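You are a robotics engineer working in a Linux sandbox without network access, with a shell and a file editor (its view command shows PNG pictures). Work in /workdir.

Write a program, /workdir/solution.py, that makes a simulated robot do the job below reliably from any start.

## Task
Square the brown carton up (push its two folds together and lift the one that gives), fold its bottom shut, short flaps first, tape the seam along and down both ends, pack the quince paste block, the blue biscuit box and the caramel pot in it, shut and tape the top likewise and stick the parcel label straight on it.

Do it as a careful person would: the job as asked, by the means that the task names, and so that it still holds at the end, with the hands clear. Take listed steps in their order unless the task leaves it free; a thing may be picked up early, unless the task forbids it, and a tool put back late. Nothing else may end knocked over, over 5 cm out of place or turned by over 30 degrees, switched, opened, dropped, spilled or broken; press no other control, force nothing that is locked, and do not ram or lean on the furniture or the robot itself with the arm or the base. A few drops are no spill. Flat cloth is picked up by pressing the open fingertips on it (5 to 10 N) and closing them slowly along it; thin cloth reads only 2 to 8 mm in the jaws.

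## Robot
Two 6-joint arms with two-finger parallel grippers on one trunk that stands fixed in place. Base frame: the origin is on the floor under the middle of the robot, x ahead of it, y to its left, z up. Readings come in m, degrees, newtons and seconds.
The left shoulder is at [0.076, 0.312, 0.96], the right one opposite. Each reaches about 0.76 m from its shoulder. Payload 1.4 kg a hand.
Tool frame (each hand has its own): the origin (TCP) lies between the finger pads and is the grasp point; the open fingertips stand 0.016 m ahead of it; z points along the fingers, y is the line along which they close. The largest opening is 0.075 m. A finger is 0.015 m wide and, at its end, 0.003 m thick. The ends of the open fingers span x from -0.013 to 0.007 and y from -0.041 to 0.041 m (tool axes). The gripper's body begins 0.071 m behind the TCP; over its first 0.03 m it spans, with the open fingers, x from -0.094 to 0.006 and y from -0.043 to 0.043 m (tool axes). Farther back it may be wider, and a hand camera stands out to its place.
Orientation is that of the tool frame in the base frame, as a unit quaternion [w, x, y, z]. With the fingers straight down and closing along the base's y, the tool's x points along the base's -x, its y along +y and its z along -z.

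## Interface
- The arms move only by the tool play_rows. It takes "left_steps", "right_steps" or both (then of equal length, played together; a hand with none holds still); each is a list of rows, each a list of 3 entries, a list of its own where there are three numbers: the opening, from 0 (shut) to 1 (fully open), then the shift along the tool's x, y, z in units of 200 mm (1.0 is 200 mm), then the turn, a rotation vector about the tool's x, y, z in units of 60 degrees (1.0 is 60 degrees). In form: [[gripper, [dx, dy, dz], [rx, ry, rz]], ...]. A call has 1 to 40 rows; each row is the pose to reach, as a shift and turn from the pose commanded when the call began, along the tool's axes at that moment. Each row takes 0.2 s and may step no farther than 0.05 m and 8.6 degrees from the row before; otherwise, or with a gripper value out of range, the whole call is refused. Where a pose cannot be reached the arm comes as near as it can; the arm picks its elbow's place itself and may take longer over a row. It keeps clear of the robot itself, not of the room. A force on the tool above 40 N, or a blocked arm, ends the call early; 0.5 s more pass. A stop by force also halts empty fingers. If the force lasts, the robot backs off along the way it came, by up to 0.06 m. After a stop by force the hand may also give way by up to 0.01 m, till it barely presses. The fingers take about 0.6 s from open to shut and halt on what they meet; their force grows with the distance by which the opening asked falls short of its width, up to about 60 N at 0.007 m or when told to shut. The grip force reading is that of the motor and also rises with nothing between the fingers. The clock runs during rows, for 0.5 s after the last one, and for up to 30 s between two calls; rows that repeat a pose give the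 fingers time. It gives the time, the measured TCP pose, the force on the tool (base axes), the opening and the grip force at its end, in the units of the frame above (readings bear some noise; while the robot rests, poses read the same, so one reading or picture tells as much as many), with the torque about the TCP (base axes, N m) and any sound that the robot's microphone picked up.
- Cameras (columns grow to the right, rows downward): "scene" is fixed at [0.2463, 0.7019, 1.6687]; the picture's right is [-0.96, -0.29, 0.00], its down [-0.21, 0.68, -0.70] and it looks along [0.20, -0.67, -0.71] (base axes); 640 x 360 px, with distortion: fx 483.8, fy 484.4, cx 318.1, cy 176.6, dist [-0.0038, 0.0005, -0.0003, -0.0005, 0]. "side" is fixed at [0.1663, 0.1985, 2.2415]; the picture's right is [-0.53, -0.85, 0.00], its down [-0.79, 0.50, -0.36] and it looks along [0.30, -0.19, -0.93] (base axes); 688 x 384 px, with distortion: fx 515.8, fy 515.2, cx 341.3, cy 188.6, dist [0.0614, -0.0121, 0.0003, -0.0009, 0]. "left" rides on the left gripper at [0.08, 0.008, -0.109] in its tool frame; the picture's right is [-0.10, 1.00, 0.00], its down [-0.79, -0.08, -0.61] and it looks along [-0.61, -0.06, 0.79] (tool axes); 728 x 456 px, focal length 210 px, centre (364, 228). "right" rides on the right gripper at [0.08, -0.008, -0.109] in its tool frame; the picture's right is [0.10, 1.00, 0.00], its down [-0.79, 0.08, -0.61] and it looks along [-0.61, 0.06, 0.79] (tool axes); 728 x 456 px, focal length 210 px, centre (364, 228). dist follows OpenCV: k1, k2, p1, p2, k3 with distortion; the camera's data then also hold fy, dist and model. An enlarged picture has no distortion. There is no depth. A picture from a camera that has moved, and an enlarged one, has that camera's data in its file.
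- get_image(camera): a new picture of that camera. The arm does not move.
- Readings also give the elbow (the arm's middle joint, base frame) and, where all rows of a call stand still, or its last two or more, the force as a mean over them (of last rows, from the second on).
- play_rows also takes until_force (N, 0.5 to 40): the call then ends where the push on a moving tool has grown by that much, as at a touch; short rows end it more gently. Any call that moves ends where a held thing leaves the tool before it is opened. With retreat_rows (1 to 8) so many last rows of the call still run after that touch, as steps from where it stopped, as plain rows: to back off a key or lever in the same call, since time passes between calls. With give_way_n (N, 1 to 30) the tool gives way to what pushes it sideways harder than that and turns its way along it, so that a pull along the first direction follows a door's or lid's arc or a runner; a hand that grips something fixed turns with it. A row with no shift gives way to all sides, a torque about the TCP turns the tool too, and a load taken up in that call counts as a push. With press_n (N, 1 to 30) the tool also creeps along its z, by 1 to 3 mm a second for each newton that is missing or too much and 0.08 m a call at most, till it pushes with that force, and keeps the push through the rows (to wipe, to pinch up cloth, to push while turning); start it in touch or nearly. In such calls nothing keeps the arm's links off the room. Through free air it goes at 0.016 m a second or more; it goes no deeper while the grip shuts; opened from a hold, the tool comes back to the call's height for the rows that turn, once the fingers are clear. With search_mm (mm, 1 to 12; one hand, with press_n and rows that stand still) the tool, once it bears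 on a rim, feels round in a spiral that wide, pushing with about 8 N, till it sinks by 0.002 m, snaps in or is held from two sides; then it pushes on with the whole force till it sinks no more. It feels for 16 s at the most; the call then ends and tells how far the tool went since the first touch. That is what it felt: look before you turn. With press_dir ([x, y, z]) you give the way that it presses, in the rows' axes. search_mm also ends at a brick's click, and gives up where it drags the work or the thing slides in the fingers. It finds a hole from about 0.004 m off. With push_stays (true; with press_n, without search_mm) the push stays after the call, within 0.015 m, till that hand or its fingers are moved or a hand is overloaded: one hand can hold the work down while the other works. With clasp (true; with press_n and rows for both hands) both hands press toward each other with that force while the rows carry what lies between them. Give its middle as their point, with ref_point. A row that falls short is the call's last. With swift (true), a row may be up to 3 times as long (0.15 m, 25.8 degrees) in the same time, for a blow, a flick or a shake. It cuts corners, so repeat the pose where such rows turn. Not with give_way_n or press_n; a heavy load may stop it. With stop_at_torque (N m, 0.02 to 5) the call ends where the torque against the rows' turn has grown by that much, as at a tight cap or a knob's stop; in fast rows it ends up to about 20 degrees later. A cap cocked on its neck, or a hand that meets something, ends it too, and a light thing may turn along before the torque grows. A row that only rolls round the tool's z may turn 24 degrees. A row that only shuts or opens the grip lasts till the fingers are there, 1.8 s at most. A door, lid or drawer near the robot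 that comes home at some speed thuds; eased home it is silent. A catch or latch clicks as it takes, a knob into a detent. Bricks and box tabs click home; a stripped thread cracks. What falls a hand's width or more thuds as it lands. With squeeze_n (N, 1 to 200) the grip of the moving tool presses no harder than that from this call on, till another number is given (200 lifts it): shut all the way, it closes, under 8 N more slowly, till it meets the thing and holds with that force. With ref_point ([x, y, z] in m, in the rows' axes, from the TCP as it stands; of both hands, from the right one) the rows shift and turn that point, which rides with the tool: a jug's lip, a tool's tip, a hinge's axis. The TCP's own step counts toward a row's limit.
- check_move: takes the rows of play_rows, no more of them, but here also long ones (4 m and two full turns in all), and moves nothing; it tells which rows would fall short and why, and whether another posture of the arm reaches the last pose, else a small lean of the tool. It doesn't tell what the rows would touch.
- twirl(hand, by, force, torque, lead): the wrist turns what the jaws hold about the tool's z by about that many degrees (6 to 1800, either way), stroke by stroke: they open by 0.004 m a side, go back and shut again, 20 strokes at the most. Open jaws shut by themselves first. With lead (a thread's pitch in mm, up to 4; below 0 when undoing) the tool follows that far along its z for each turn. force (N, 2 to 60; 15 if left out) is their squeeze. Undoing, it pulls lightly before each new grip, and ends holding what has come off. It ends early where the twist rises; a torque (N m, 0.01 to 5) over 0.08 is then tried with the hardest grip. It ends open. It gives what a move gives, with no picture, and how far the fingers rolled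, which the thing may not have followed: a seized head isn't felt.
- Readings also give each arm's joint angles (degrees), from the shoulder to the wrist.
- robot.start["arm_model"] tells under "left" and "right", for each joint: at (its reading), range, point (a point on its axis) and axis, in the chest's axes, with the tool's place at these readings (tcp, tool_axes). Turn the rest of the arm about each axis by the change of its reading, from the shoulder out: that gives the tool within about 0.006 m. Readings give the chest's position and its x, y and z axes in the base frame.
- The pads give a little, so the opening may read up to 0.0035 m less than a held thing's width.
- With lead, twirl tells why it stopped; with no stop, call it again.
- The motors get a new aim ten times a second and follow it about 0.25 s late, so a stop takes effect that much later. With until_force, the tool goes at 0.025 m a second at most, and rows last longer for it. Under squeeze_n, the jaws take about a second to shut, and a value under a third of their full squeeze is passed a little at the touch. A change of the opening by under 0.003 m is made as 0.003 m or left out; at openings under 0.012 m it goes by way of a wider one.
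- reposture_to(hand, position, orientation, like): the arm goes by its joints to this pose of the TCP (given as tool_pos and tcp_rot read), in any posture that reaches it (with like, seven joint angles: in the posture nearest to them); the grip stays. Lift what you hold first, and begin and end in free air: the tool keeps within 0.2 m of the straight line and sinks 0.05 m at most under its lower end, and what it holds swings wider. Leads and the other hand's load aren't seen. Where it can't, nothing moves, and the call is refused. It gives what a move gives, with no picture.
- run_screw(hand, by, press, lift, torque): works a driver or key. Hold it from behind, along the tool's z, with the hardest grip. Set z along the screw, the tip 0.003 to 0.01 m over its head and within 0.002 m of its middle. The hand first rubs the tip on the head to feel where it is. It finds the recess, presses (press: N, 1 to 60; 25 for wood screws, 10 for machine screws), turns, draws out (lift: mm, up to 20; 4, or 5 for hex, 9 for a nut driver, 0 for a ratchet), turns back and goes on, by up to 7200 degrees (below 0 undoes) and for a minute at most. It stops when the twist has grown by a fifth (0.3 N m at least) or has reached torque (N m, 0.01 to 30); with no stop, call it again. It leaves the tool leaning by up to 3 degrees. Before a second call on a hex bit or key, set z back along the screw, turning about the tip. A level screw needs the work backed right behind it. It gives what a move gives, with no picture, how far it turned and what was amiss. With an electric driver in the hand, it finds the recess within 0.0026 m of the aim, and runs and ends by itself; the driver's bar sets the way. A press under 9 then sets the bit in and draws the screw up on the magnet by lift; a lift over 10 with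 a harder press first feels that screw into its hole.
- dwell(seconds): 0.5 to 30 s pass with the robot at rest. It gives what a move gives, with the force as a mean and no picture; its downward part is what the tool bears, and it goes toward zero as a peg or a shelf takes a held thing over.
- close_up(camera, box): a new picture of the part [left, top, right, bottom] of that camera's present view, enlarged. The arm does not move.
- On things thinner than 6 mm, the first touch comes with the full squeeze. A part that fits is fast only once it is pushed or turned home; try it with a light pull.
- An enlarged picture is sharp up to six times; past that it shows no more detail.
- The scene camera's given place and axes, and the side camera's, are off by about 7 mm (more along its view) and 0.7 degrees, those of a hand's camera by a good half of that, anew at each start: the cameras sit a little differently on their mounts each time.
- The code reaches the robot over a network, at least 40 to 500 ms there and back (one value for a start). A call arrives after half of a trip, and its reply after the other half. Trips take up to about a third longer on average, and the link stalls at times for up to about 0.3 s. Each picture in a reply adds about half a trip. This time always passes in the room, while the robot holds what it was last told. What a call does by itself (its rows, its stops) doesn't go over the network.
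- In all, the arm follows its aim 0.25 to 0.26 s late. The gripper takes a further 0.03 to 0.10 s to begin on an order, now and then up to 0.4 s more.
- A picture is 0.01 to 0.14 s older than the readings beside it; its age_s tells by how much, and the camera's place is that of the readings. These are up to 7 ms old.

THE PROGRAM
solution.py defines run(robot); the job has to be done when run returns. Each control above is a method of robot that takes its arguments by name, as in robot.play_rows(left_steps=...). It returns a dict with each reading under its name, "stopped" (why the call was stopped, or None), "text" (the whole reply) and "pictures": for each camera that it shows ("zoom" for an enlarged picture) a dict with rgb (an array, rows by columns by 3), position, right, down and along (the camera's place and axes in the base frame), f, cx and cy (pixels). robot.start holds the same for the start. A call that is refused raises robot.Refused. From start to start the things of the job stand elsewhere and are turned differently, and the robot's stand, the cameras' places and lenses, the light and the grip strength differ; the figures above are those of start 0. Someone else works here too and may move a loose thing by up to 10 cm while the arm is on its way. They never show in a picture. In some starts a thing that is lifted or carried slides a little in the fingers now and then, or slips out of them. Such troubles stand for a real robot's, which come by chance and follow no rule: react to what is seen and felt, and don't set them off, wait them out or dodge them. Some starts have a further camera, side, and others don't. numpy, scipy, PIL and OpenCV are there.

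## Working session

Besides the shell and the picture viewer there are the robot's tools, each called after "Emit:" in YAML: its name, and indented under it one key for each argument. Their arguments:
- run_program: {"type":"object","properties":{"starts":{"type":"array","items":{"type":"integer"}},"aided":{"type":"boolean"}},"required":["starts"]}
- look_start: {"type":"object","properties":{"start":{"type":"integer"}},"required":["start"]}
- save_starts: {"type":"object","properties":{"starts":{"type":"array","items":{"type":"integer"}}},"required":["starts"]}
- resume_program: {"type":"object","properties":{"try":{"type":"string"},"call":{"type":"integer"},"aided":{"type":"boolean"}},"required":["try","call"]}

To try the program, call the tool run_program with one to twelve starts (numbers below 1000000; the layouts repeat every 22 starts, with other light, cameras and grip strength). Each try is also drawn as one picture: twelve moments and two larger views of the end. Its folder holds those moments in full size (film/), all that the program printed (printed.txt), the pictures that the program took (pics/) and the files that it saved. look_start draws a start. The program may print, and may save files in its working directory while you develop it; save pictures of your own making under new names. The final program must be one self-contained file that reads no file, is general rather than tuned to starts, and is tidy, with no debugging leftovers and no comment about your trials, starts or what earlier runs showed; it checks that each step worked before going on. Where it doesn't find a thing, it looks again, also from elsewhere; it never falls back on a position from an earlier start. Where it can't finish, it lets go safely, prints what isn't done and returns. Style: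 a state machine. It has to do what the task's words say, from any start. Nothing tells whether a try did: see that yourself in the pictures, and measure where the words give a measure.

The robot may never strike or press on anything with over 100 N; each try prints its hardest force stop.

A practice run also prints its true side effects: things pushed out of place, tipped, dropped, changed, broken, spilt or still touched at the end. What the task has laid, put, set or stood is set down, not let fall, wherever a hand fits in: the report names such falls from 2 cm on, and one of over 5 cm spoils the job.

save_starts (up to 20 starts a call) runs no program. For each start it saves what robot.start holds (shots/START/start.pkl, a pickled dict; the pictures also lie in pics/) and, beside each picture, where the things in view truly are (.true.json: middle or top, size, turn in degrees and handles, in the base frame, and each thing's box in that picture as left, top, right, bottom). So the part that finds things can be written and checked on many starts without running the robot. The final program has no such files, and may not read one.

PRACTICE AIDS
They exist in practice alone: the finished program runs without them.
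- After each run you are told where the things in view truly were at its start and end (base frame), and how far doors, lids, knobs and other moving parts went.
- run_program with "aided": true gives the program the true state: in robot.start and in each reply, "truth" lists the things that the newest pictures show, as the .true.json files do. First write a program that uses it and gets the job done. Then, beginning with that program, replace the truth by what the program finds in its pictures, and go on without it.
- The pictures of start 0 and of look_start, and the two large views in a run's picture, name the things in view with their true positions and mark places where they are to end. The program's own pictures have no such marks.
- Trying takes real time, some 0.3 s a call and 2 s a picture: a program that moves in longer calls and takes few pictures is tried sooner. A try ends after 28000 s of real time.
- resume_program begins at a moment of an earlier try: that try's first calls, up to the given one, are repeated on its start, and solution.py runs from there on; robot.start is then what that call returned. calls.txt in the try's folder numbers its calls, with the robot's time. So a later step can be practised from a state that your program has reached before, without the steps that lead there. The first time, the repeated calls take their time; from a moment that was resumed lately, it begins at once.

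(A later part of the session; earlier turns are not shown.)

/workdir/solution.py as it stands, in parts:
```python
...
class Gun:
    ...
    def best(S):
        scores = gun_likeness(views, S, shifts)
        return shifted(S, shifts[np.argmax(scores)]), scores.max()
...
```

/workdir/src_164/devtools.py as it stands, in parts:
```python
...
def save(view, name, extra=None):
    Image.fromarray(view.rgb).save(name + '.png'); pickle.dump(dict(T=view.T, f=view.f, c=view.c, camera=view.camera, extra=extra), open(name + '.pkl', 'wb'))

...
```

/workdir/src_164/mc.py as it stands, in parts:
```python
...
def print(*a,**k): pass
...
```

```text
truly, parts that move: brown carton left bottom flap turns from 90 (shut) to 0 (open) degrees: 0 at the start, 0 to 118 on the way, 89.7 at the end; brown carton front bottom flap turns from 90 (shut) to 0 (open) degrees: 0 at the start, 0 to 90.4 on the way, 90 at the end; brown carton left wall turns from 90 (shut) to 0 (open) degrees: 2 at the start, 2 to 135 on the way, 89.7 at the end; brown carton left top flap turns from 90 (shut) to 0 (open) degrees: 0 at the start, -78 to 117.9 on the way, 89.9 at the end; brown carton back bottom flap turns from 90 (shut) to 0 (open) degrees: 0 at the start, -11.6 to 90.4 on the way, 90 at the end; brown carton front top flap turns from 90 (shut) to 0 (open) degrees: 0 at the start, -20.2 to 90.4 on the way, 90.2 at the end; brown carton back wall turns from 90 (shut) to 0 (open) degrees: 178 at the start, 45 to 178 on the way, 90.3 at the end; brown carton back top flap turns from 90 (shut) to 0 (open) degrees: 0 at the start, -15.4 to 90.4 on the way, 90.2 at the end
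pack: the caramel pot can't be taken where it is
The job is done.

start 242: the program ran to its end; ended at 952 s after 544 calls; force stops 0; side effects: none; picture: runs/164_start242/film.png
truly, at the start (base frame, m): brown carton middle [0.511, -0.118, 0.742], turned -80.0 degrees; quince paste block middle [0.629, 0.25, 0.758], turned 25.0 degrees; brown carton inside top [0.467, -0.125, 0.813], turned -80.0 degrees; blue biscuit box middle [0.497, 0.12, 0.761], turned -5.0 degrees; caramel pot middle [0.458, 0.241, 0.764], turned 73.0 degrees; parcel label middle [0.722, 0.029, 0.815], turned -103.0 degrees; brown carton front bottom flap middle [0.426, -0.132, 0.742], turned to 0.0 degrees (shut 90.0, open 0.0); brown carton left bottom flap middle [0.424, -0.097, 0.748], turned to 0.0 degrees (shut 90.0, open 0.0); brown carton back bottom flap middle [0.449, -0.27, 0.751], turned to 0.0 degrees (shut 90.0, open 0.0); brown carton right bottom flap middle [0.459, -0.304, 0.744], turned to -0.0 degrees (shut 90.0, open 0.0); brown carton left wall middle [0.505, -0.083, 0.748], turned to 2.0 degrees (shut 90.0, open 0.0); brown carton back wall middle [0.534, -0.256, 0.751], turned to 178.0 degrees (shut 90.0, open 0.0); brown carton right wall middle [0.54, -0.291, 0.744], turned to 2.0 degrees (shut 90.0, open 0.0); brown carton left top flap middle [0.586, -0.069, 0.748], turned to 0.0 degrees (shut 90.0, open 0.0); brown carton front top flap middle [0.596, -0.103, 0.742], turned to 0.0 degrees (shut 90.0, open 0.0); brown carton back top flap middle [0.62, -0.241, 0.751], turned to 0.0 degrees (shut 90.0, open 0.0)
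truly, at the end (base frame, m): brown carton middle [0.508, -0.103, 0.792], turned -9.0 degrees; quince paste block middle [0.518, -0.18, 0.806], turned -8.0 degrees; parcel label middle [0.502, -0.145, 0.845], turned -99.0 degrees; brown carton left top flap middle [0.427, -0.163, 0.839], turned to 89.9 degrees (shut 90.0, open 0.0); brown carton back top flap middle [0.491, -0.21, 0.843], turned to 90.2 degrees (shut 90.0, open 0.0); brown carton back wall middle [0.486, -0.245, 0.792], turned to 90.1 degrees (shut 90.0, open 0.0); brown carton left wall middle [0.391, -0.157, 0.792], turned to 89.9 degrees (shut 90.0, open 0.0); brown carton front top flap middle [0.502, -0.138, 0.843], turned to 90.2 degrees (shut 90.0, open 0.0); brown carton right top flap middle [0.567, -0.185, 0.839], turned to 89.9 degrees (shut 90.0, open 0.0); brown carton back bottom flap middle [0.491, -0.21, 0.742], turned to 90.0 degrees (shut 90.0, open 0.0); brown carton right wall middle [0.602, -0.191, 0.792], turned to 89.9 degrees (shut 90.0, open 0.0); brown carton front bottom flap middle [0.502, -0.138, 0.742], turned to 90.0 degrees (shut 90.0, open 0.0)
truly, parts that move: brown carton front bottom flap turns from 90 (shut) to 0 (open) degrees: 0 at the start, -0.2 to 90.4 on the way, 90 at the end; brown carton left bottom flap turns from 90 (shut) to 0 (open) degrees: 0 at the start, 0 to 117.8 on the way, 89.7 at the end; brown carton back bottom flap turns from 90 (shut) to 0 (open) degrees: 0 at the start, -12 to 90.4 on the way, 90 at the end; brown carton right bottom flap turns from 90 (shut) to 0 (open) degrees: -0 at the start, -0 to 117.1 on the way, 89.7 at the end; brown carton left wall turns from 90 (shut) to 0 (open) degrees: 2 at the start, 2 to 135 on the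 way, 89.9 at the end; brown carton back wall turns from 90 (shut) to 0 (open) degrees: 178 at the start, 45 to 178 on the way, 90.1 at the end; brown carton right wall turns from 90 (shut) to 0 (open) degrees: 2 at the start, 2 to 135 on the way, 89.9 at the end; brown carton left top flap turns from 90 (shut) to 0 (open) degrees: 0 at the start, -75.3 to 117.5 on the way, 89.9 at the end
The job is done.

start 243: the program ran to its end; ended at 914 s after 551 calls; force stops 0; side effects: none; picture: runs/164_start243/film.png
truly, at the start (base frame, m): brown carton middle [0.447, -0.064, 0.742], turned -113.0 degrees; quince paste block middle [0.468, 0.321, 0.758], turned 143.0 degrees; brown carton inside top [0.406, -0.047, 0.813], turned -113.0 degrees; blue biscuit box middle [0.396, 0.164, 0.761], turned 11.0 degrees; caramel pot middle [0.505, 0.212, 0.764], turned -101.0 degrees; parcel label middle [0.624, 0.188, 0.815], turned -119.0 degrees; brown carton back bottom flap middle [0.313, -0.159, 0.751], turned to 0.0 degrees (shut 90.0, open 0.0); brown carton front bottom flap middle [0.368, -0.03, 0.742], turned to 0.0 degrees (shut 90.0, open 0.0); brown carton left bottom flap middle [0.385, 0.0, 0.748], turned to 0.0 degrees (shut 90.0, open 0.0); brown carton back wall middle [0.392, -0.193, 0.751], turned to 178.0 degrees (shut 90.0, open 0.0); brown carton left wall middle [0.461, -0.032, 0.748], turned to 2.0 degrees (shut 90.0, open 0.0); brown carton back top flap middle [0.471, -0.227, 0.751], turned to 0.0 degrees (shut 90.0, open 0.0); brown carton front top flap middle [0.527, -0.098, 0.742], turned to 0.0 degrees (shut 90.0, open 0.0); brown carton left top flap middle [0.537, -0.065, 0.748], turned to 0.0 degrees (shut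 90.0, open 0.0); label feeder middle [0.647, 0.176, 0.777], turned -119.0 degrees; carton leaflet middle [0.746, -0.184, 0.873], turned -95.0 degrees
truly, at the end (base frame, m): brown carton middle [0.508, -0.108, 0.792], turned -9.0 degrees; quince paste block middle [0.519, -0.182, 0.806], turned -9.0 degrees; parcel label middle [0.502, -0.154, 0.845], turned -100.0 degrees; brown carton left top flap middle [0.426, -0.167, 0.839], turned to 89.9 degrees (shut 90.0, open 0.0); brown carton back top flap middle [0.491, -0.214, 0.843], turned to 90.2 degrees (shut 90.0, open 0.0); brown carton left wall middle [0.391, -0.162, 0.792], turned to 89.7 degrees (shut 90.0, open 0.0); brown carton back wall middle [0.486, -0.25, 0.792], turned to 90.3 degrees (shut 90.0, open 0.0); brown carton front top flap middle [0.502, -0.143, 0.843], turned to 90.3 degrees (shut 90.0, open 0.0); brown carton right top flap middle [0.567, -0.19, 0.839], turned to 89.9 degrees (shut 90.0, open 0.0); brown carton back bottom flap middle [0.491, -0.214, 0.742], turned to 90.0 degrees (shut 90.0, open 0.0); label feeder middle [0.647, 0.176, 0.777], turned -119.0 degrees; brown carton right wall middle [0.602, -0.195, 0.792], turned to 89.7 degrees (shut 90.0, open 0.0); red tape gun middle [0.531, -0.505, 0.769], turned 9.0 degrees; brown carton right bottom flap middle [0.567, -0.19, 0.745], turned to 89.7 degrees (shut 90.0, open 0.0)
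truly, parts that move: brown carton back bottom flap turns from 90 (shut) to 0 (open) degrees: 0 at the start, -12.2 to 90.3 on the way, 90 at the end; brown carton front bottom flap turns from 90 (shut) to 0 (open) degrees: 0 at the start, -1.3 to 90.4 on the way, 90 at the end; brown carton left bottom flap turns from 90 (shut) to 0 (open) degrees: 0 at the start, 0 to 117.6 on the way, 89.7 at the end; brown carton back wall turns from 90 (shut) to 0 (open) degrees: 178 at the start, 45 to 178 on the way, 90.3 at the end; brown carton left wall turns from 90 (shut) to 0 (open) degrees: 2 at the start, 2 to 135 on the way, 89.7 at the end; brown carton back top flap turns from 90 (shut) to 0 (open) degrees: 0 at the start, -14.3 to 90.4 on the way, 90.2 at the end; brown carton front top flap turns from 90 (shut) to 0 (open) degrees: 0 at the start, -22.2 to 90.4 on the way, 90.3 at the end; brown carton left top flap turns from 90 (shut) to 0 (open) degrees: 0 at the start, -78.2 to 117.6 on the way, 89.9 at the end
pack: the carton has moved
The job is done.

start 244: the program ran to its end; ended at 1106 s after 609 calls; force stops 0; side effects: none; picture: runs/164_start244/film.png
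truly, at the start (base frame, m): brown carton middle [0.492, -0.266, 0.742], turned -84.0 degrees; quince paste block middle [0.4, -0.07, 0.758], turned 143.0 degrees; brown carton inside top [0.448, -0.271, 0.813], turned -84.0 degrees; blue biscuit box middle [0.526, 0.034, 0.761], turned -80.0 degrees; caramel pot middle [0.39, 0.123, 0.764], turned -27.0 degrees; parcel label middle [0.659, -0.113, 0.815], turned -70.0 degrees; brown carton left bottom flap middle [0.407, -0.24, 0.748], turned to 0.0 degrees (shut 90.0, open 0.0); brown carton front bottom flap middle [0.407, -0.275, 0.742], turned to 0.0 degrees (shut 90.0, open 0.0); brown carton back bottom flap middle [0.422, -0.414, 0.751], turned to 0.0 degrees (shut 90.0, open 0.0); brown carton left wall middle [0.489, -0.231, 0.748], turned to 2.0 degrees (shut 90.0, open 0.0); brown carton right bottom flap middle [0.43, -0.449, 0.744], turned to -0.0 degrees (shut 90.0, open 0.0); brown carton back wall middle [0.508, -0.405, 0.751], turned to 178.0 degrees (shut 90.0, open 0.0); brown carton left top flap middle [0.57, -0.222, 0.748], turned to 0.0 degrees (shut 90.0, open 0.0); brown carton front top flap middle [0.578, -0.256, 0.742], turned to 0.0 degrees (shut 90.0, open 0.0); brown carton back top flap middle [0.594, -0.395, 0.751], turned to 0.0 degrees (shut 90.0, open 0.0)
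truly, at the end (base frame, m): brown carton middle [0.509, -0.158, 0.792], turned -15.0 degrees; quince paste block middle [0.507, -0.232, 0.806], turned -15.0 degrees; brown carton inside top [0.49, -0.228, 0.748], turned -15.0 degrees; blue biscuit box middle [0.518, -0.235, 0.768], turned 165.0 degrees; caramel pot middle [0.431, -0.216, 0.771], turned -88.0 degrees; parcel label middle [0.499, -0.201, 0.845], turned -106.0 degrees; brown carton left top flap middle [0.421, -0.209, 0.839], turned to 89.9 degrees (shut 90.0, open 0.0); brown carton back top flap middle [0.481, -0.263, 0.843], turned to 90.2 degrees (shut 90.0, open 0.0); brown carton left wall middle [0.387, -0.2, 0.792], turned to 89.5 degrees (shut 90.0, open 0.0); brown carton back wall middle [0.471, -0.297, 0.792], turned to 90.5 degrees (shut 90.0, open 0.0); brown carton front top flap middle [0.499, -0.193, 0.843], turned to 90.2 degrees (shut 90.0, open 0.0); brown carton right top flap middle [0.559, -0.247, 0.839], turned to 89.9 degrees (shut 90.0, open 0.0); brown carton left bottom flap middle [0.421, -0.209, 0.745], turned to 89.7 degrees (shut 90.0, open 0.0); brown carton back bottom flap middle [0.481, -0.263, 0.742], turned to 90.0 degrees (shut 90.0, open 0.0); brown carton right wall middle [0.593, -0.256, 0.792], turned to 89.5 degrees (shut 90.0, open 0.0); brown carton front bottom flap middle [0.499, -0.193, 0.742], turned to 90.0 degrees (shut 90.0, open 0.0)
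truly, parts that move: brown carton left bottom flap turns from 90 (shut) to 0 (open) degrees: 0 at the start, 0 to 118 on the way, 89.7 at the end; brown carton front bottom flap turns from 90 (shut) to 0 (open) degrees: 0 at the start, -0.4 to 90.4 on the way, 90 at the end; brown carton back bottom flap turns from 90 (shut) to 0 (open) degrees: 0 at the start, -11.7 to 90.3 on the way, 90 at the end; brown carton left wall turns from 90 (shut) to 0 (open) degrees: 2 at the start, 2 to 135 on the way, 89.5 at the end; brown carton right bottom flap turns from 90 (shut) to 0 (open) degrees: -0 at the start, -0 to 117.2 on the way, 89.7 at the end; brown carton back wall turns from 90 (shut) to 0 (open) degrees: 178 at the start, 45 to 178 on the way, 90.5 at the end; brown carton left top flap turns from 90 (shut) to 0 (open) degrees: 0 at the start, -74.9 to 117.2 on the way, 89.9 at the end; brown carton front top flap turns from 90 (shut) to 0 (open) degrees: 0 at the start, -20.5 to 90.4 on the way, 90.2 at the end
pack: the quince paste block can't be taken where it is
pack: the quince paste block can't be taken where it is
The job is done.

start 245: the program ran to its end; ended at 997 s after 585 calls; force stops 0; side effects: none; picture: runs/164_start245/film.png
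truly, at the start (base frame, m): brown carton middle [0.483, -0.252, 0.742], turned -97.0 degrees; quince paste block middle [0.457, 0.197, 0.758], turned 27.0 degrees; brown carton inside top [0.439, -0.246, 0.813], turned -97.0 degrees; blue biscuit box middle [0.495, -0.01, 0.761], turned 64.0 degrees; caramel pot middle [0.577, 0.13, 0.764], turned 35.0 degrees; parcel label middle [0.755, 0.008, 0.815], turned -111.0 degrees; brown carton front bottom flap middle [0.397, -0.241, 0.742], turned to 0.0 degrees (shut 90.0, open 0.0); brown carton left bottom flap middle [0.406, -0.207, 0.748], turned to 0.0 degrees (shut 90.0, open 0.0); brown carton back bottom flap middle [0.38, -0.38, 0.751], turned to 0.0 degrees (shut 90.0, open 0.0); brown carton left wall middle [0.487, -0.217, 0.748], turned to 2.0 degrees (shut 90.0, open 0.0); brown carton right bottom flap middle [0.38, -0.415, 0.744], turned to -0.0 degrees (shut 90.0, open 0.0); brown carton back wall middle [0.466, -0.391, 0.751], turned to 178.0 degrees (shut 90.0, open 0.0); brown carton right wall middle [0.462, -0.426, 0.744], turned to 2.0 degrees (shut 90.0, open 0.0); brown carton left top flap middle [0.569, -0.227, 0.748], turned to 0.0 degrees (shut 90.0, open 0.0); brown carton front top flap middle [0.569, -0.262, 0.742], turned to 0.0 degrees (shut 90.0, open 0.0); brown carton back top flap middle [0.552, -0.401, 0.751], turned to 0.0 degrees (shut 90.0, open 0.0)
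truly, at the end (base frame, m): brown carton middle [0.495, -0.101, 0.792], turned -8.0 degrees; quince paste block middle [0.525, -0.177, 0.807], turned 172.0 degrees; brown carton inside top [0.486, -0.172, 0.748], turned -8.0 degrees; blue biscuit box middle [0.529, -0.179, 0.768], turned 173.0 degrees; caramel pot middle [0.422, -0.167, 0.771], turned 42.0 degrees; parcel label middle [0.496, -0.148, 0.845], turned -97.0 degrees; brown carton left top flap middle [0.415, -0.163, 0.839], turned to 89.9 degrees (shut 90.0, open 0.0); brown carton back top flap middle [0.481, -0.208, 0.843], turned to 90.2 degrees (shut 90.0, open 0.0); brown carton back wall middle [0.476, -0.243, 0.792], turned to 90.1 degrees (shut 90.0, open 0.0); brown carton left wall middle [0.38, -0.158, 0.792], turned to 89.9 degrees (shut 90.0, open 0.0); brown carton front top flap middle [0.49, -0.136, 0.843], turned to 90.3 degrees (shut 90.0, open 0.0); brown carton right top flap middle [0.556, -0.181, 0.839], turned to 89.9 degrees (shut 90.0, open 0.0); brown carton left bottom flap middle [0.415, -0.163, 0.745], turned to 89.7 degrees (shut 90.0, open 0.0); brown carton back bottom flap middle [0.481, -0.208, 0.742], turned to 90.0 degrees (shut 90.0, open 0.0); brown carton right wall middle [0.592, -0.186, 0.792], turned to 89.9 degrees (shut 90.0, open 0.0); brown carton front bottom flap middle [0.49, -0.136, 0.742], turned to 90.0 degrees (shut 90.0, open 0.0)
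truly, parts that move: brown carton front bottom flap turns from 90 (shut) to 0 (open) degrees: 0 at the start, -1.4 to 90.4 on the way, 90 at the end; brown carton left bottom flap turns from 90 (shut) to 0 (open) degrees: 0 at the start, 0 to 117.4 on the way, 89.7 at the end; brown carton back bottom flap turns from 90 (shut) to 0 (open) degrees: 0 at the start, -11.6 to 90.4 on the way, 90 at the end; brown carton left wall turns from 90 (shut) to 0 (open) degrees: 2 at the start, 2 to 135 on the way, 89.9 at the end; brown carton right bottom flap turns from 90 (shut) to 0 (open) degrees: -0 at the start, -0 to 117.5 on the way, 89.7 at the end; brown carton back wall turns from 90 (shut) to 0 (open) degrees: 178 at the start, 45 to 178 on the way, 90.1 at the end; brown carton right wall turns from 90 (shut) to 0 (open) degrees: 2 at the start, 2 to 135 on the way, 89.9 at the end; brown carton left top flap turns from 90 (shut) to 0 (open) degrees: 0 at the start, -74.6 to 117.5 on the way, 89.9 at the end
The job is done.

start 246: the program ran to its end; ended at 894 s after 546 calls; force stops 0; side effects: none; picture: runs/164_start246/film.png
truly, at the start (base frame, m): quince paste block middle [0.415, 0.153, 0.758], turned 79.0 degrees; brown carton inside top [0.457, -0.181, 0.813], turned -92.0 degrees; blue biscuit box middle [0.528, 0.059, 0.761], turned 1.0 degrees; caramel pot middle [0.717, 0.164, 0.764], turned 160.0 degrees; parcel label middle [0.702, -0.113, 0.815], turned -79.0 degrees; brown carton left bottom flap middle [0.42, -0.145, 0.748], turned to 0.0 degrees (shut 90.0, open 0.0); brown carton front bottom flap middle [0.415, -0.18, 0.742], turned to 0.0 degrees (shut 90.0, open 0.0); brown carton back bottom flap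 middle [0.411, -0.32, 0.751], turned to 0.0 degrees (shut 90.0, open 0.0); brown carton left wall middle [0.502, -0.147, 0.748], turned to 2.0 degrees (shut 90.0, open 0.0); brown carton back wall middle [0.497, -0.322, 0.751], turned to 178.0 degrees (shut 90.0, open 0.0); brown carton right wall middle [0.496, -0.357, 0.744], turned to 2.0 degrees (shut 90.0, open 0.0); brown carton left top flap middle [0.584, -0.149, 0.748], turned to 0.0 degrees (shut 90.0, open 0.0); brown carton front top flap middle [0.587, -0.184, 0.742], turned to 0.0 degrees (shut 90.0, open 0.0); brown carton back top flap middle [0.584, -0.324, 0.751], turned to 0.0 degrees (shut 90.0, open 0.0)
truly, at the end (base frame, m): brown carton middle [0.498, -0.121, 0.792], turned -11.0 degrees; quince paste block middle [0.506, -0.195, 0.806], turned 170.0 degrees; brown carton inside top [0.485, -0.191, 0.748], turned -11.0 degrees; blue biscuit box middle [0.516, -0.197, 0.768], turned 170.0 degrees; caramel pot middle [0.422, -0.183, 0.771], turned 74.0 degrees; parcel label middle [0.493, -0.167, 0.845], turned -100.0 degrees; brown carton left top flap middle [0.415, -0.178, 0.839], turned to 89.9 degrees (shut 90.0, open 0.0); brown carton back top flap middle [0.479, -0.227, 0.843], turned to 90.2 degrees (shut 90.0, open 0.0); brown carton left wall middle [0.38, -0.172, 0.792], turned to 89.7 degrees (shut 90.0, open 0.0); brown carton back wall middle [0.472, -0.262, 0.792], turned to 90.3 degrees (shut 90.0, open 0.0); brown carton front top flap middle [0.492, -0.156, 0.843], turned to 90.2 degrees (shut 90.0, open 0.0); brown carton right top flap middle [0.555, -0.205, 0.839], turned to 89.9 degrees (shut 90.0, open 0.0); brown carton left bottom flap middle [0.415, -0.178, 0.745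], turned to 89.7 degrees (shut 90.0, open 0.0); brown carton back bottom flap middle [0.479, -0.227, 0.742], turned to 90.0 degrees (shut 90.0, open 0.0); brown carton right wall middle [0.59, -0.211, 0.792], turned to 89.7 degrees (shut 90.0, open 0.0); brown carton front bottom flap middle [0.492, -0.156, 0.742], turned to 90.0 degrees (shut 90.0, open 0.0)
truly, parts that move: brown carton left bottom flap turns from 90 (shut) to 0 (open) degrees: 0 at the start, 0 to 117.7 on the way, 89.7 at the end; brown carton front bottom flap turns from 90 (shut) to 0 (open) degrees: 0 at the start, -1.5 to 90.4 on the way, 90 at the end; brown carton back bottom flap turns from 90 (shut) to 0 (open) degrees: 0 at the start, -12.2 to 90.4 on the way, 90 at the end; brown carton left wall turns from 90 (shut) to 0 (open) degrees: 2 at the start, 2 to 135 on the way, 89.7 at the end; brown carton back wall turns from 90 (shut) to 0 (open) degrees: 178 at the start, 45 to 178 on the way, 90.3 at the end; brown carton right wall turns from 90 (shut) to 0 (open) degrees: 2 at the start, 2 to 135 on the way, 89.7 at the end; brown carton left top flap turns from 90 (shut) to 0 (open) degrees: 0 at the start, -71.6 to 117.8 on the way, 89.9 at the end; brown carton front top flap turns from 90 (shut) to 0 (open) degrees: 0 at the start, -19.3 to 90.4 on the way, 90.2 at the end
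The job is done.

start 247: the program ran to its end; ended at 1307 s after 757 calls; force stops 0; side effects: none; picture: runs/164_start247/film.png
truly, at the start (base frame, m): brown carton middle [0.452, -0.273, 0.742], turned -72.0 degrees; quince paste block middle [0.382, -0.014, 0.758], turned -116.0 degrees; brown carton inside top [0.409, -0.287, 0.813], turned -72.0 degrees; blue biscuit box middle [0.452, 0.155, 0.761], turned -137.0 degrees; caramel pot middle [0.536, 0.048, 0.764], turned -176.0 degrees; parcel label middle [0.684, -0.047, 0.815], turned -108.0 degrees; brown carton left bottom flap middle [0.362, -0.266, 0.748], turned to 0.0 degrees (shut 90.0, open 0.0); brown carton front bottom flap middle [0.37, -0.3, 0.742], turned to 0.0 degrees (shut 90.0, open 0.0); brown carton left wall middle [0.441, -0.24, 0.748], turned to 2.0 degrees (shut 90.0, open 0.0); brown carton left top flap middle [0.519, -0.214, 0.748], turned to 0.0 degrees (shut 90.0, open 0.0); brown carton front top flap middle [0.534, -0.246, 0.742], turned to 0.0 degrees (shut 90.0, open 0.0); brown carton back bottom flap middle [0.413, -0.433, 0.751], turned to 0.0 degrees (shut 90.0, open 0.0); brown carton back wall middle [0.495, -0.406, 0.751], turned to 178.0 degrees (shut 90.0, open 0.0); brown carton back top flap middle [0.577, -0.379, 0.751], turned to 0.0 degrees (shut 90.0, open 0.0)
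truly, at the end (base frame, m): brown carton middle [0.502, -0.109, 0.792], turned -9.0 degrees; quince paste block middle [0.507, -0.182, 0.806], turned 171.0 degrees; parcel label middle [0.496, -0.152, 0.845], turned -99.0 degrees; brown carton left top flap middle [0.42, -0.168, 0.839], turned to 89.9 degrees (shut 90.0, open 0.0); brown carton back top flap middle [0.485, -0.216, 0.843], turned to 90.2 degrees (shut 90.0, open 0.0); brown carton back wall middle [0.479, -0.251, 0.792], turned to 90.2 degrees (shut 90.0, open 0.0); brown carton left wall middle [0.385, -0.163, 0.792], turned to 89.8 degrees (shut 90.0, open 0.0); brown carton front top flap middle [0.496, -0.144, 0.843], turned to 90.3 degrees (shut 90.0, open 0.0); brown carton right top flap middle [0.561, -0.191, 0.839], turned to 89.9 degrees (shut 90.0, open 0.0); brown carton right wall middle [0.596, -0.197, 0.792], turned to 89.8 degrees (shut 90.0, open 0.0); brown carton front bottom flap middle [0.496, -0.144, 0.742], turned to 90.0 degrees (shut 90.0, open 0.0)
truly, parts that move: brown carton left bottom flap turns from 90 (shut) to 0 (open) degrees: 0 at the start, 0 to 117.3 on the way, 89.7 at the end; brown carton front bottom flap turns from 90 (shut) to 0 (open) degrees: 0 at the start, -1.3 to 90.4 on the way, 90 at the end; brown carton left wall turns from 90 (shut) to 0 (open) degrees: 2 at the start, 2 to 135 on the way, 89.8 at the end; brown carton left top flap turns from 90 (shut) to 0 (open) degrees: 0 at the start, -76.6 to 117.4 on the way, 89.9 at the end; brown carton front top flap turns from 90 (shut) to 0 (open) degrees: 0 at the start, -23.5 to 90.4 on the way, 90.3 at the end; brown carton back bottom flap turns from 90 (shut) to 0 (open) degrees: 0 at the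 start, -11.7 to 90.4 on the way, 90 at the end; brown carton back wall turns from 90 (shut) to 0 (open) degrees: 178 at the start, 45 to 178 on the way, 90.2 at the end; brown carton back top flap turns from 90 (shut) to 0 (open) degrees: 0 at the start, -15.7 to 90.4 on the way, 90.2 at the end
pack: stopped in row 7 (left hand): the held thing left the tool; the commanded pose is now the measured one
tape: stopped in row 13 (right hand): the held thing left the tool; the commanded pose is now the measured one
The job is done.

start 248: the program ran to its end; ended at 883 s after 509 calls; force stops 0; side effects: none; picture: runs/164_start248/film.png
truly, at the start (base frame, m): brown carton middle [0.489, -0.178, 0.742], turned -119.0 degrees; quince paste block middle [0.386, 0.178, 0.758], turned -8.0 degrees; brown carton inside top [0.45, -0.156, 0.813], turned -119.0 degrees; blue biscuit box middle [0.517, 0.248, 0.761], turned 111.0 degrees; caramel pot middle [0.55, 0.028, 0.764], turned -96.0 degrees; parcel label middle [0.678, 0.137, 0.815], turned -62.0 degrees; brown carton front bottom flap middle [0.413, -0.136, 0.742], turned to 0.0 degrees (shut 90.0, open 0.0); brown carton back bottom flap middle [0.345, -0.258, 0.751], turned to 0.0 degrees (shut 90.0, open 0.0); brown carton left bottom flap middle [0.434, -0.107, 0.748], turned to 0.0 degrees (shut 90.0, open 0.0); brown carton back wall middle [0.421, -0.3, 0.751], turned to 178.0 degrees (shut 90.0, open 0.0); brown carton left wall middle [0.506, -0.147, 0.748], turned to 2.0 degrees (shut 90.0, open 0.0); brown carton right wall middle [0.403, -0.331, 0.744], turned to 2.0 degrees (shut 90.0, open 0.0); brown carton front top flap middle [0.564, -0.22, 0.742], turned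 to 0.0 degrees (shut 90.0, open 0.0); brown carton left top flap middle [0.578, -0.188, 0.748], turned to 0.0 degrees (shut 90.0, open 0.0); brown carton back top flap middle [0.496, -0.342, 0.751], turned to 0.0 degrees (shut 90.0, open 0.0)
truly, at the end (base frame, m): brown carton middle [0.502, -0.106, 0.792], turned -8.0 degrees; quince paste block middle [0.511, -0.182, 0.806], turned 172.0 degrees; brown carton inside top [0.492, -0.177, 0.748], turned -8.0 degrees; blue biscuit box middle [0.52, -0.182, 0.768], turned 172.0 degrees; caramel pot middle [0.427, -0.172, 0.771], turned -134.0 degrees; parcel label middle [0.499, -0.147, 0.845], turned -96.0 degrees; brown carton left top flap middle [0.422, -0.167, 0.839], turned to 89.9 degrees (shut 90.0, open 0.0); brown carton back top flap middle [0.487, -0.213, 0.843], turned to 90.2 degrees (shut 90.0, open 0.0); brown carton back wall middle [0.482, -0.248, 0.792], turned to 90.2 degrees (shut 90.0, open 0.0); brown carton left wall middle [0.386, -0.162, 0.792], turned to 89.8 degrees (shut 90.0, open 0.0); brown carton front top flap middle [0.497, -0.141, 0.843], turned to 90.2 degrees (shut 90.0, open 0.0); brown carton right top flap middle [0.562, -0.187, 0.839], turned to 89.9 degrees (shut 90.0, open 0.0); brown carton left bottom flap middle [0.422, -0.167, 0.745], turned to 89.7 degrees (shut 90.0, open 0.0); brown carton back bottom flap middle [0.487, -0.213, 0.742], turned to 90.0 degrees (shut 90.0, open 0.0); brown carton right wall middle [0.598, -0.193, 0.792], turned to 89.8 degrees (shut 90.0, open 0.0); brown carton front bottom flap middle [0.497, -0.141, 0.742], turned to 90.0 degrees (shut 90.0, open 0.0)
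truly, parts that move: brown carton front bottom flap turns from 90 (shut) to 0 (open) degrees: 0 at the start, -1.9 to 90.4 on the way, 90 at the end; brown carton back bottom flap turns from 90 (shut) to 0 (open) degrees: 0 at the start, -12.6 to 90.3 on the way, 90 at the end; brown carton left bottom flap turns from 90 (shut) to 0 (open) degrees: 0 at the start, 0 to 117.7 on the way, 89.7 at the end; brown carton back wall turns from 90 (shut) to 0 (open) degrees: 178 at the start, 45 to 178 on the way, 90.2 at the end; brown carton left wall turns from 90 (shut) to 0 (open) degrees: 2 at the start, 2 to 135 on the way, 89.8 at the end; brown carton right wall turns from 90 (shut) to 0 (open) degrees: 2 at the start, 2 to 135 on the way, 89.8 at the end; brown carton front top flap turns from 90 (shut) to 0 (open) degrees: 0 at the start, -21.5 to 90.4 on the way, 90.2 at the end; brown carton left top flap turns from 90 (shut) to 0 (open) degrees: 0 at the start, -75.8 to 117.6 on the way, 89.9 at the end
The job is done.

start 249: the program ran to its end; ended at 951 s after 572 calls; force stops 0; side effects: none; picture: runs/164_start249/film.png
truly, at the start (base frame, m): brown carton middle [0.415, -0.142, 0.742], turned -82.0 degrees; quince paste block middle [0.509, 0.036, 0.758], turned -140.0 degrees; brown carton inside top [0.371, -0.148, 0.813], turned -82.0 degrees; blue biscuit box middle [0.568, 0.183, 0.761], turned -59.0 degrees; caramel pot middle [0.398, 0.159, 0.764], turned 95.0 degrees; parcel label middle [0.699, 0.11, 0.815], turned -101.0 degrees; brown carton left bottom flap middle [0.329, -0.118, 0.748], turned to 0.0 degrees (shut 90.0, open 0.0); brown carton front bottom flap middle [0.33, -0.153, 0.742], turned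 to 0.0 degrees (shut 90.0, open 0.0); brown carton left wall middle [0.411, -0.107, 0.748], turned to 2.0 degrees (shut 90.0, open 0.0); brown carton back bottom flap middle [0.348, -0.292, 0.751], turned to 0.0 degrees (shut 90.0, open 0.0); brown carton back wall middle [0.434, -0.28, 0.751], turned to 178.0 degrees (shut 90.0, open 0.0); brown carton right bottom flap middle [0.357, -0.326, 0.744], turned to -0.0 degrees (shut 90.0, open 0.0); brown carton left top flap middle [0.492, -0.096, 0.748], turned to 0.0 degrees (shut 90.0, open 0.0); brown carton front top flap middle [0.501, -0.13, 0.742], turned to 0.0 degrees (shut 90.0, open 0.0); brown carton right wall middle [0.439, -0.315, 0.744], turned to 2.0 degrees (shut 90.0, open 0.0); brown carton back top flap middle [0.52, -0.269, 0.751], turned to 0.0 degrees (shut 90.0, open 0.0)
truly, at the end (base frame, m): brown carton middle [0.49, -0.165, 0.792], turned -17.0 degrees; quince paste block middle [0.485, -0.239, 0.806], turned -17.0 degrees; brown carton inside top [0.47, -0.233, 0.748], turned -17.0 degrees; blue biscuit box middle [0.498, -0.245, 0.768], turned 163.0 degrees; caramel pot middle [0.408, -0.22, 0.771], turned 109.0 degrees; parcel label middle [0.479, -0.208, 0.845], turned -106.0 degrees; brown carton back top flap middle [0.459, -0.268, 0.843], turned to 90.2 degrees (shut 90.0, open 0.0); brown carton left top flap middle [0.401, -0.213, 0.839], turned to 89.9 degrees (shut 90.0, open 0.0); brown carton back wall middle [0.449, -0.302, 0.792], turned to 90.1 degrees (shut 90.0, open 0.0); brown carton front top flap middle [0.48, -0.199, 0.843], turned to 90.2 degrees (shut 90.0, open 0.0); brown carton left wall middle [0.367, -0.203, 0.792], turned to 89.9 degrees (shut 90.0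, open 0.0); brown carton right top flap middle [0.538, -0.254, 0.839], turned to 89.9 degrees (shut 90.0, open 0.0); brown carton left bottom flap middle [0.401, -0.213, 0.745], turned to 89.7 degrees (shut 90.0, open 0.0); brown carton back bottom flap middle [0.459, -0.268, 0.742], turned to 90.0 degrees (shut 90.0, open 0.0); brown carton right wall middle [0.572, -0.264, 0.792], turned to 89.9 degrees (shut 90.0, open 0.0); brown carton front bottom flap middle [0.48, -0.199, 0.742], turned to 90.0 degrees (shut 90.0, open 0.0)
truly, parts that move: brown carton left bottom flap turns from 90 (shut) to 0 (open) degrees: 0 at the start, 0 to 117 on the way, 89.7 at the end; brown carton front bottom flap turns from 90 (shut) to 0 (open) degrees: 0 at the start, -0.2 to 90.4 on the way, 90 at the end; brown carton left wall turns from 90 (shut) to 0 (open) degrees: 2 at the start, 2 to 135 on the way, 89.9 at the end; brown carton back bottom flap turns from 90 (shut) to 0 (open) degrees: 0 at the start, -11.9 to 90.4 on the way, 90 at the end; brown carton back wall turns from 90 (shut) to 0 (open) degrees: 178 at the start, 45 to 178 on the way, 90.1 at the end; brown carton right bottom flap turns from 90 (shut) to 0 (open) degrees: -0 at the start, -0 to 117 on the way, 89.7 at the end; brown carton left top flap turns from 90 (shut) to 0 (open) degrees: 0 at the start, -77.8 to 117.3 on the way, 89.9 at the end; brown carton front top flap turns from 90 (shut) to 0 (open) degrees: 0 at the start, -16.2 to 90.4 on the way, 90.2 at the end
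The job is done.

start 250: the program ran to its end; ended at 1077 s after 630 calls; force stops 0; side effects: none; picture: runs/164_start250/film.png
truly, at the start (base frame, m): brown carton middle [0.541, -0.153, 0.742], turned -90.0 degrees; quince paste block middle [0.768, 0.151, 0.758], turned 88.0 degrees; brown carton inside top [0.496, -0.153, 0.813], turned -90.0 degrees; blue biscuit box middle [0.496, 0.056, 0.761], turned -56.0 degrees; caramel pot middle [0.485, 0.167, 0.764], turned -101.0 degrees; parcel label middle [0.756, -0.034, 0.815], turned -100.0 degrees; brown carton back bottom flap middle [0.455, -0.293, 0.751], turned to 0.0 degrees (shut 90.0, open 0.0); brown carton front bottom flap middle [0.454, -0.153, 0.742], turned to 0.0 degrees (shut 90.0, open 0.0); brown carton left bottom flap middle [0.458, -0.118, 0.748], turned to 0.0 degrees (shut 90.0, open 0.0); brown carton back wall middle [0.541, -0.293, 0.751], turned to 178.0 degrees (shut 90.0, open 0.0); brown carton left wall middle [0.541, -0.118, 0.748], turned to 2.0 degrees (shut 90.0, open 0.0); brown carton back top flap middle [0.628, -0.292, 0.751], turned to 0.0 degrees (shut 90.0, open 0.0); brown carton front top flap middle [0.627, -0.152, 0.742], turned to 0.0 degrees (shut 90.0, open 0.0); brown carton left top flap middle [0.623, -0.117, 0.748], turned to 0.0 degrees (shut 90.0, open 0.0)
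truly, at the end (base frame, m): brown carton middle [0.512, -0.151, 0.792], turned -15.0 degrees; quince paste block middle [0.514, -0.227, 0.806], turned -15.0 degrees; brown carton inside top [0.493, -0.221, 0.748], turned -15.0 degrees; blue biscuit box middle [0.521, -0.23, 0.768], turned -15.0 degrees; caramel pot middle [0.438, -0.209, 0.771], turned -117.0 degrees; parcel label middle [0.505, -0.194, 0.845], turned -105.0 degrees; brown carton left top flap middle [0.425, -0.202, 0.839], turned to 89.9 degrees (shut 90.0, open 0.0); brown carton back top flap middle [0.484, -0.256, 0.843], turned to 90.2 degrees (shut 90.0, open 0.0); brown carton left wall middle [0.39, -0.193, 0.792], turned to 89.9 degrees (shut 90.0, open 0.0); brown carton back wall middle [0.475, -0.29, 0.792], turned to 90.1 degrees (shut 90.0, open 0.0); brown carton front top flap middle [0.503, -0.186, 0.843], turned to 90.2 degrees (shut 90.0, open 0.0); brown carton right top flap middle [0.562, -0.239, 0.839], turned to 89.9 degrees (shut 90.0, open 0.0); brown carton left bottom flap middle [0.425, -0.202, 0.745], turned to 89.7 degrees (shut 90.0, open 0.0); brown carton back bottom flap middle [0.484, -0.256, 0.742], turned to 90.0 degrees (shut 90.0, open 0.0); brown carton right wall middle [0.597, -0.249, 0.792], turned to 89.9 degrees (shut 90.0, open 0.0); brown carton front bottom flap middle [0.503, -0.186, 0.742], turned to 90.0 degrees (shut 90.0, open 0.0)
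truly, parts that move: brown carton back bottom flap turns from 90 (shut) to 0 (open) degrees: 0 at the start, -11.4 to 90.3 on the way, 90 at the end; brown carton front bottom flap turns from 90 (shut) to 0 (open) degrees: 0 at the start, -2.9 to 90.4 on the way, 90 at the end; brown carton left bottom flap turns from 90 (shut) to 0 (open) degrees: 0 at the start, -0.1 to 117.9 on the way, 89.7 at the end; brown carton back wall turns from 90 (shut) to 0 (open) degrees: 178 at the start, 45 to 178 on the way, 90.1 at the end; brown carton left wall turns from 90 (shut) to 0 (open) degrees: 2 at the start, 2 to 135 on the way, 89.9 at the end; brown carton back top flap turns from 90 (shut) to 0 (open) degrees: 0 at the start, -12.8 to 90.4 on the way, 90.2 at the end; brown carton front top flap turns from 90 (shut) to 0 (open) degrees: 0 at the start, -23 to 90.4 on the way, 90.2 at the end; brown carton left top flap turns from 90 (shut) to 0 (open) degrees: 0 at the start, -73.1 to 117.5 on the way, 89.9 at the end
The job is done.
```

```bash
cd /workdir/src; cat ends.py; python3 ends.py 164
```

```text
import sys,glob,os,numpy as np,cv2
from PIL import Image
run=sys.argv[1]; cam=sys.argv[2] if len(sys.argv)>2 else 'zoom'; ims=[]
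for d in sorted(glob.glob(f'/workdir/runs/{run}_start*'),key=lambda d:int(d.split('start')[1])):
    p=sorted(glob.glob(d+f'/pics/*_{cam}.png'),key=lambda p:int(os.path.basename(p).split('_')[0]))[-1]
    im=np.array(Image.open(p).convert('RGB')); h,w=im.shape[:2]
    im=cv2.resize(im[int(h*.1):int(h*.9),int(w/2-h*.45):int(w/2+h*.45)],(360,320),interpolation=cv2.INTER_AREA) if cam=='zoom' else cv2.resize(im[:300,120:600],(400,250),interpolation=cv2.INTER_AREA)
    im=np.clip((im/255.)**0.8*255,0,255).astype('u1'); cv2.putText(im,d.split('start')[1],(4,18),0,0.6,(255,255,0),2); ims.append(im)
while len(ims)%4: ims.append(ims[0]*0)
Image.fromarray(np.vstack([np.hstack(ims[i:i+4]) for i in range(0,len(ims),4)])).save('/tmp/m.png')
```

View /tmp/m.png

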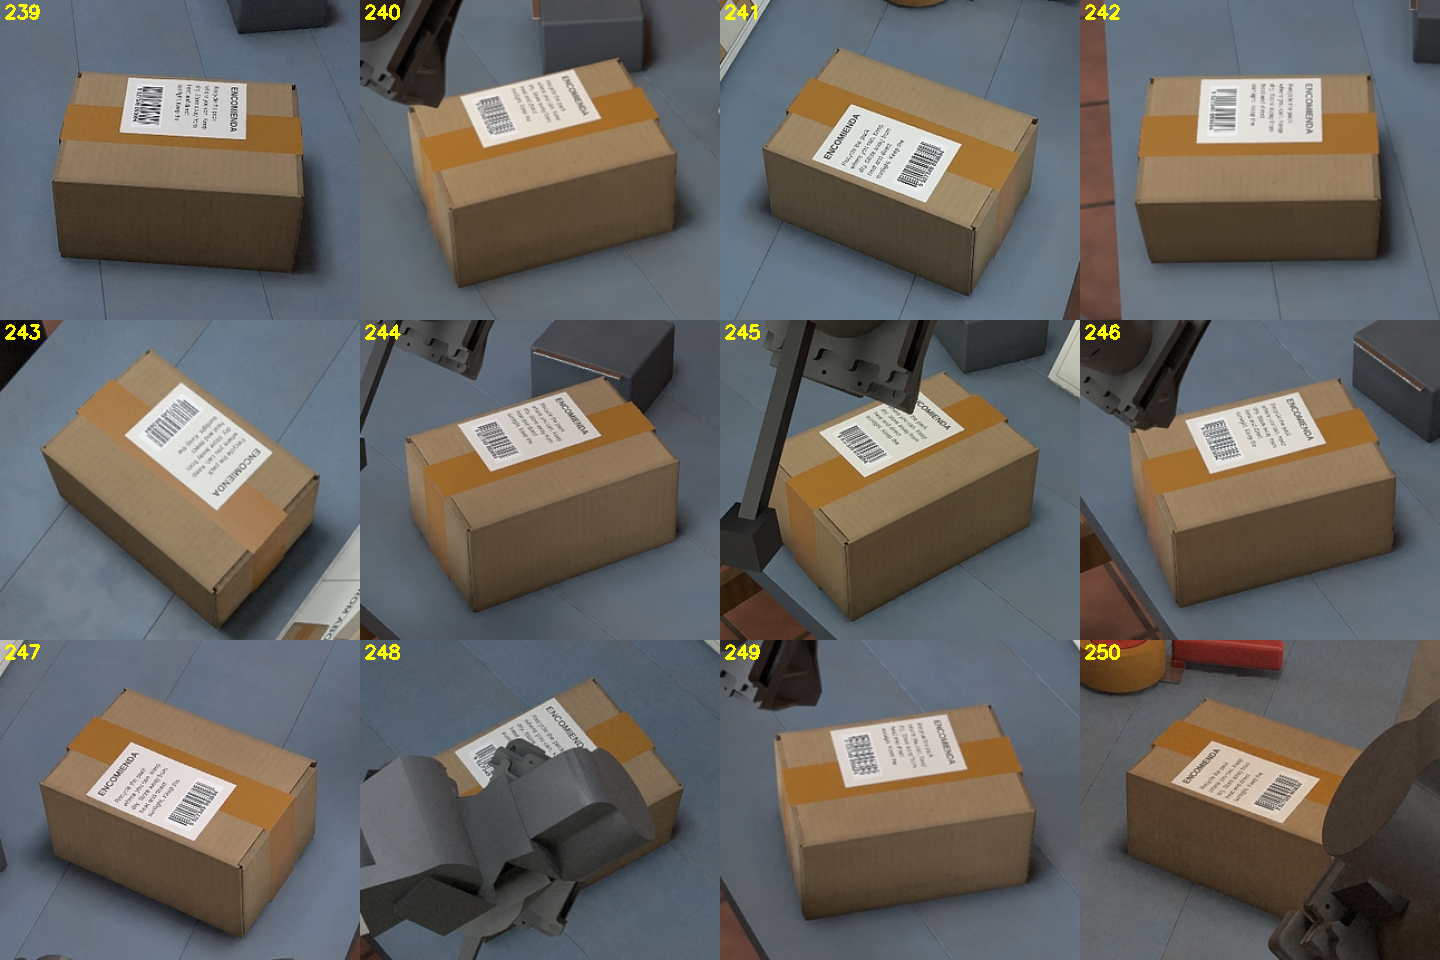

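```bash
cd /workdir; cmp solution.py solution_164.py && echo same; grep -n "print(\|open(\|truth\|pickle\|^import\|^from" solution.py | cut -c1-150; grep -n -i "#.*\(start [0-9]\|trial\|run [0-9]\|debug\|todo\|earlier\)" solution.py; python3 - <<'E'
import glob,os,json,numpy as np,cv2
from PIL import Image
rows=[]
for s in (242,243,247):
    d=f'/workdir/runs/164_start{s}/pics/'; best=[]
    ps=sorted(glob.glob(d+'*_left.png'),key=lambda p:int(os.path.basename(p).split('_')[0]))
    for p in ps[len(ps)//3:]:
        j=json.load(open(p[:-4]+'.json')); pos=j.get('position')
        if pos and abs(pos[1])<0.16 and pos[2]>1.0:
            hsv=cv2.cvtColor(np.array(Image.open(p).convert('RGB')),cv2.COLOR_RGB2HSV)
            blue=((hsv[...,0]>95)&(hsv[...,0]<125)&(hsv[...,1]>150)&(hsv[...,2]>40))[100:400,200:530].sum()
            if blue>150: best.append(p)
    ims=[]
    for p in best[-3:]:
        im=np.clip((np.array(Image.open(p).convert('RGB'))[60:400,150:580]/255.)**0.6*255,0,255).astype('u1'); cv2.putText(im,f'{s} '+os.path.basename(p),(4,18),0,0.6,(255,255,0),2); ims.append(im)
    while len(ims)<3: ims.append(np.zeros((340,430,3),'u1'))
    rows.append(np.hstack(ims))
Image.fromarray(np.vstack(rows)).save('/tmp/m.png')
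E
```

```text
same
1:import collections
2:import copy
3:import itertools
4:import math
5:import re
7:import cv2
8:import numpy as np
9:from scipy.optimize import least_squares
10:from scipy.spatial.transform import Rotation
1085:def footprint(name):
1135:    balls = footprint(name)
1170:        if (out_of_way(scene, name, spot, 0.008) and clearance(S, footprint(name), taken) > (0.028 if roomy else 0.016)
1263:        if all(scene.support(T[:2, 3]) > 0.02 and clearance(T, footprint(name), blocks) > 0.014
1316:        return (scene.support(flat[:2, 3]) > 0.04 and clearance(flat, footprint(name), blocks) > 0.02
1371:        in_lane = clearance(on_table(scene.places[other]), footprint(other), lanes(scene, other)) < 0.012
2310:    close = place[1] > scene.box[1] and clearance(on_table(place), footprint(name), open_carton(scene.rim())) < 0.11
2355:            print(f"The {name} stays as it has fallen into the carton.")
2500:                print(f"{state}: {trouble}")
2504:        print("The job is done." if state == "finished" else f"Given up at '{state}'. Not done: {', '.join(missing)}.")
2542:                print(f"letting go: {trouble}")
```

View /tmp/m.png

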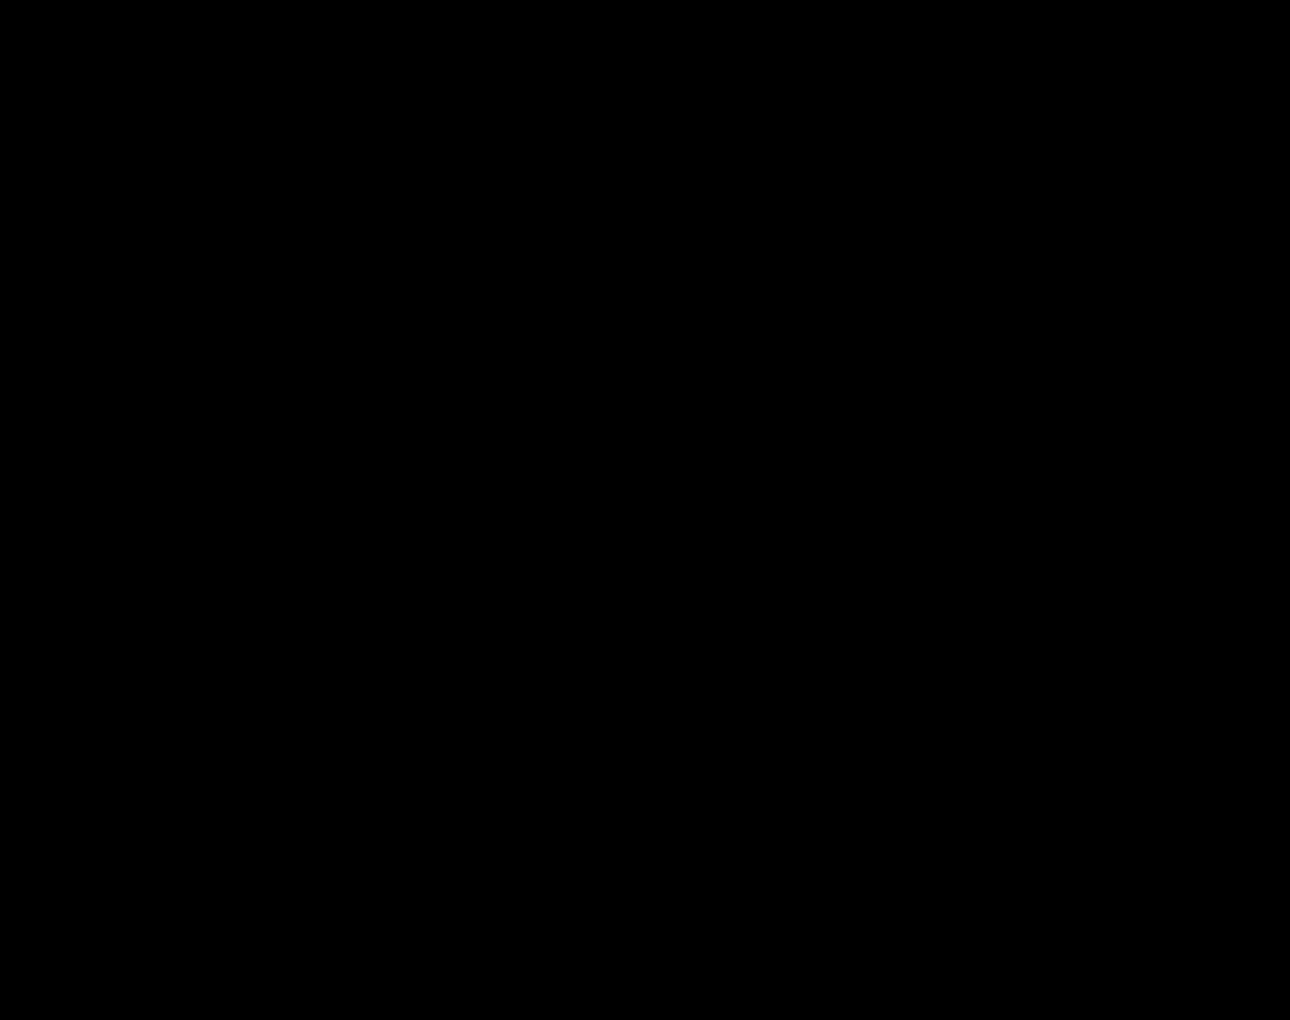

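```bash
cd /workdir/runs/164_start242/pics; f=$(ls *_left.json | tail -30 | head -1); echo $f; head -c 500 $f; echo; ls | wc -l; ls *.png | tail -3; ls ../film
```

```text
308_left.json
{"position": [0.2137, 0.3292, 1.0887], "right": [0.3965, 0.904, -0.1594], "down": [0.2215, 0.0744, 0.9723], "along": [0.8909, -0.4208, -0.1707], "f": 209.6, "cx": 364.0, "cy": 228.0, "age_s": 0.111}
336
593_zoom.png
594_left.png
595_right.png
00_0s.png
01_28s.png
02_65s.png
03_92s.png
04_147s.png
05_229s.png
06_325s.png
07_454s.png
08_625s.png
09_731s.png
10_824s.png
11_952s.png
```

```bash
cd /workdir; python3 - <<'E'
import glob,os,json,numpy as np,cv2
from PIL import Image
rows=[]
for s in (242,243,247):
    d=f'/workdir/runs/164_start{s}/pics/'; best=[]
    ps=sorted(glob.glob(d+'*_left.png'),key=lambda p:int(os.path.basename(p).split('_')[0]))
    for p in ps[len(ps)//3:]:
        j=json.load(open(p[:-4]+'.json')); pos=j['position']
        if abs(pos[1])<0.17 and 1.02<pos[2]<1.13 and pos[0]>0.38 and abs(j['along'][0])<0.25 and j['along'][2]<-0.6: best.append(p)
    print(s,[os.path.basename(p) for p in best])
    ims=[]
    for p in (best[-3],best[-1]) if len(best)>2 else best:
        im=np.clip((np.array(Image.open(p).convert('RGB'))[0:456,150:580]/255.)**0.6*255,0,255).astype('u1'); cv2.putText(im,f'{s} '+os.path.basename(p),(4,18),0,0.6,(255,255,0),2); ims.append(im)
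    while len(ims)<2: ims.append(np.zeros((456,430,3),'u1'))
    rows.append(np.vstack(ims))
Image.fromarray(np.hstack(rows)).save('/tmp/m.png')
E
```

```text
242 ['361_left.png', '362_left.png', '386_left.png', '387_left.png']
243 ['386_left.png', '387_left.png', '408_left.png', '409_left.png']
247 ['528_left.png', '529_left.png', '550_left.png', '551_left.png']
```

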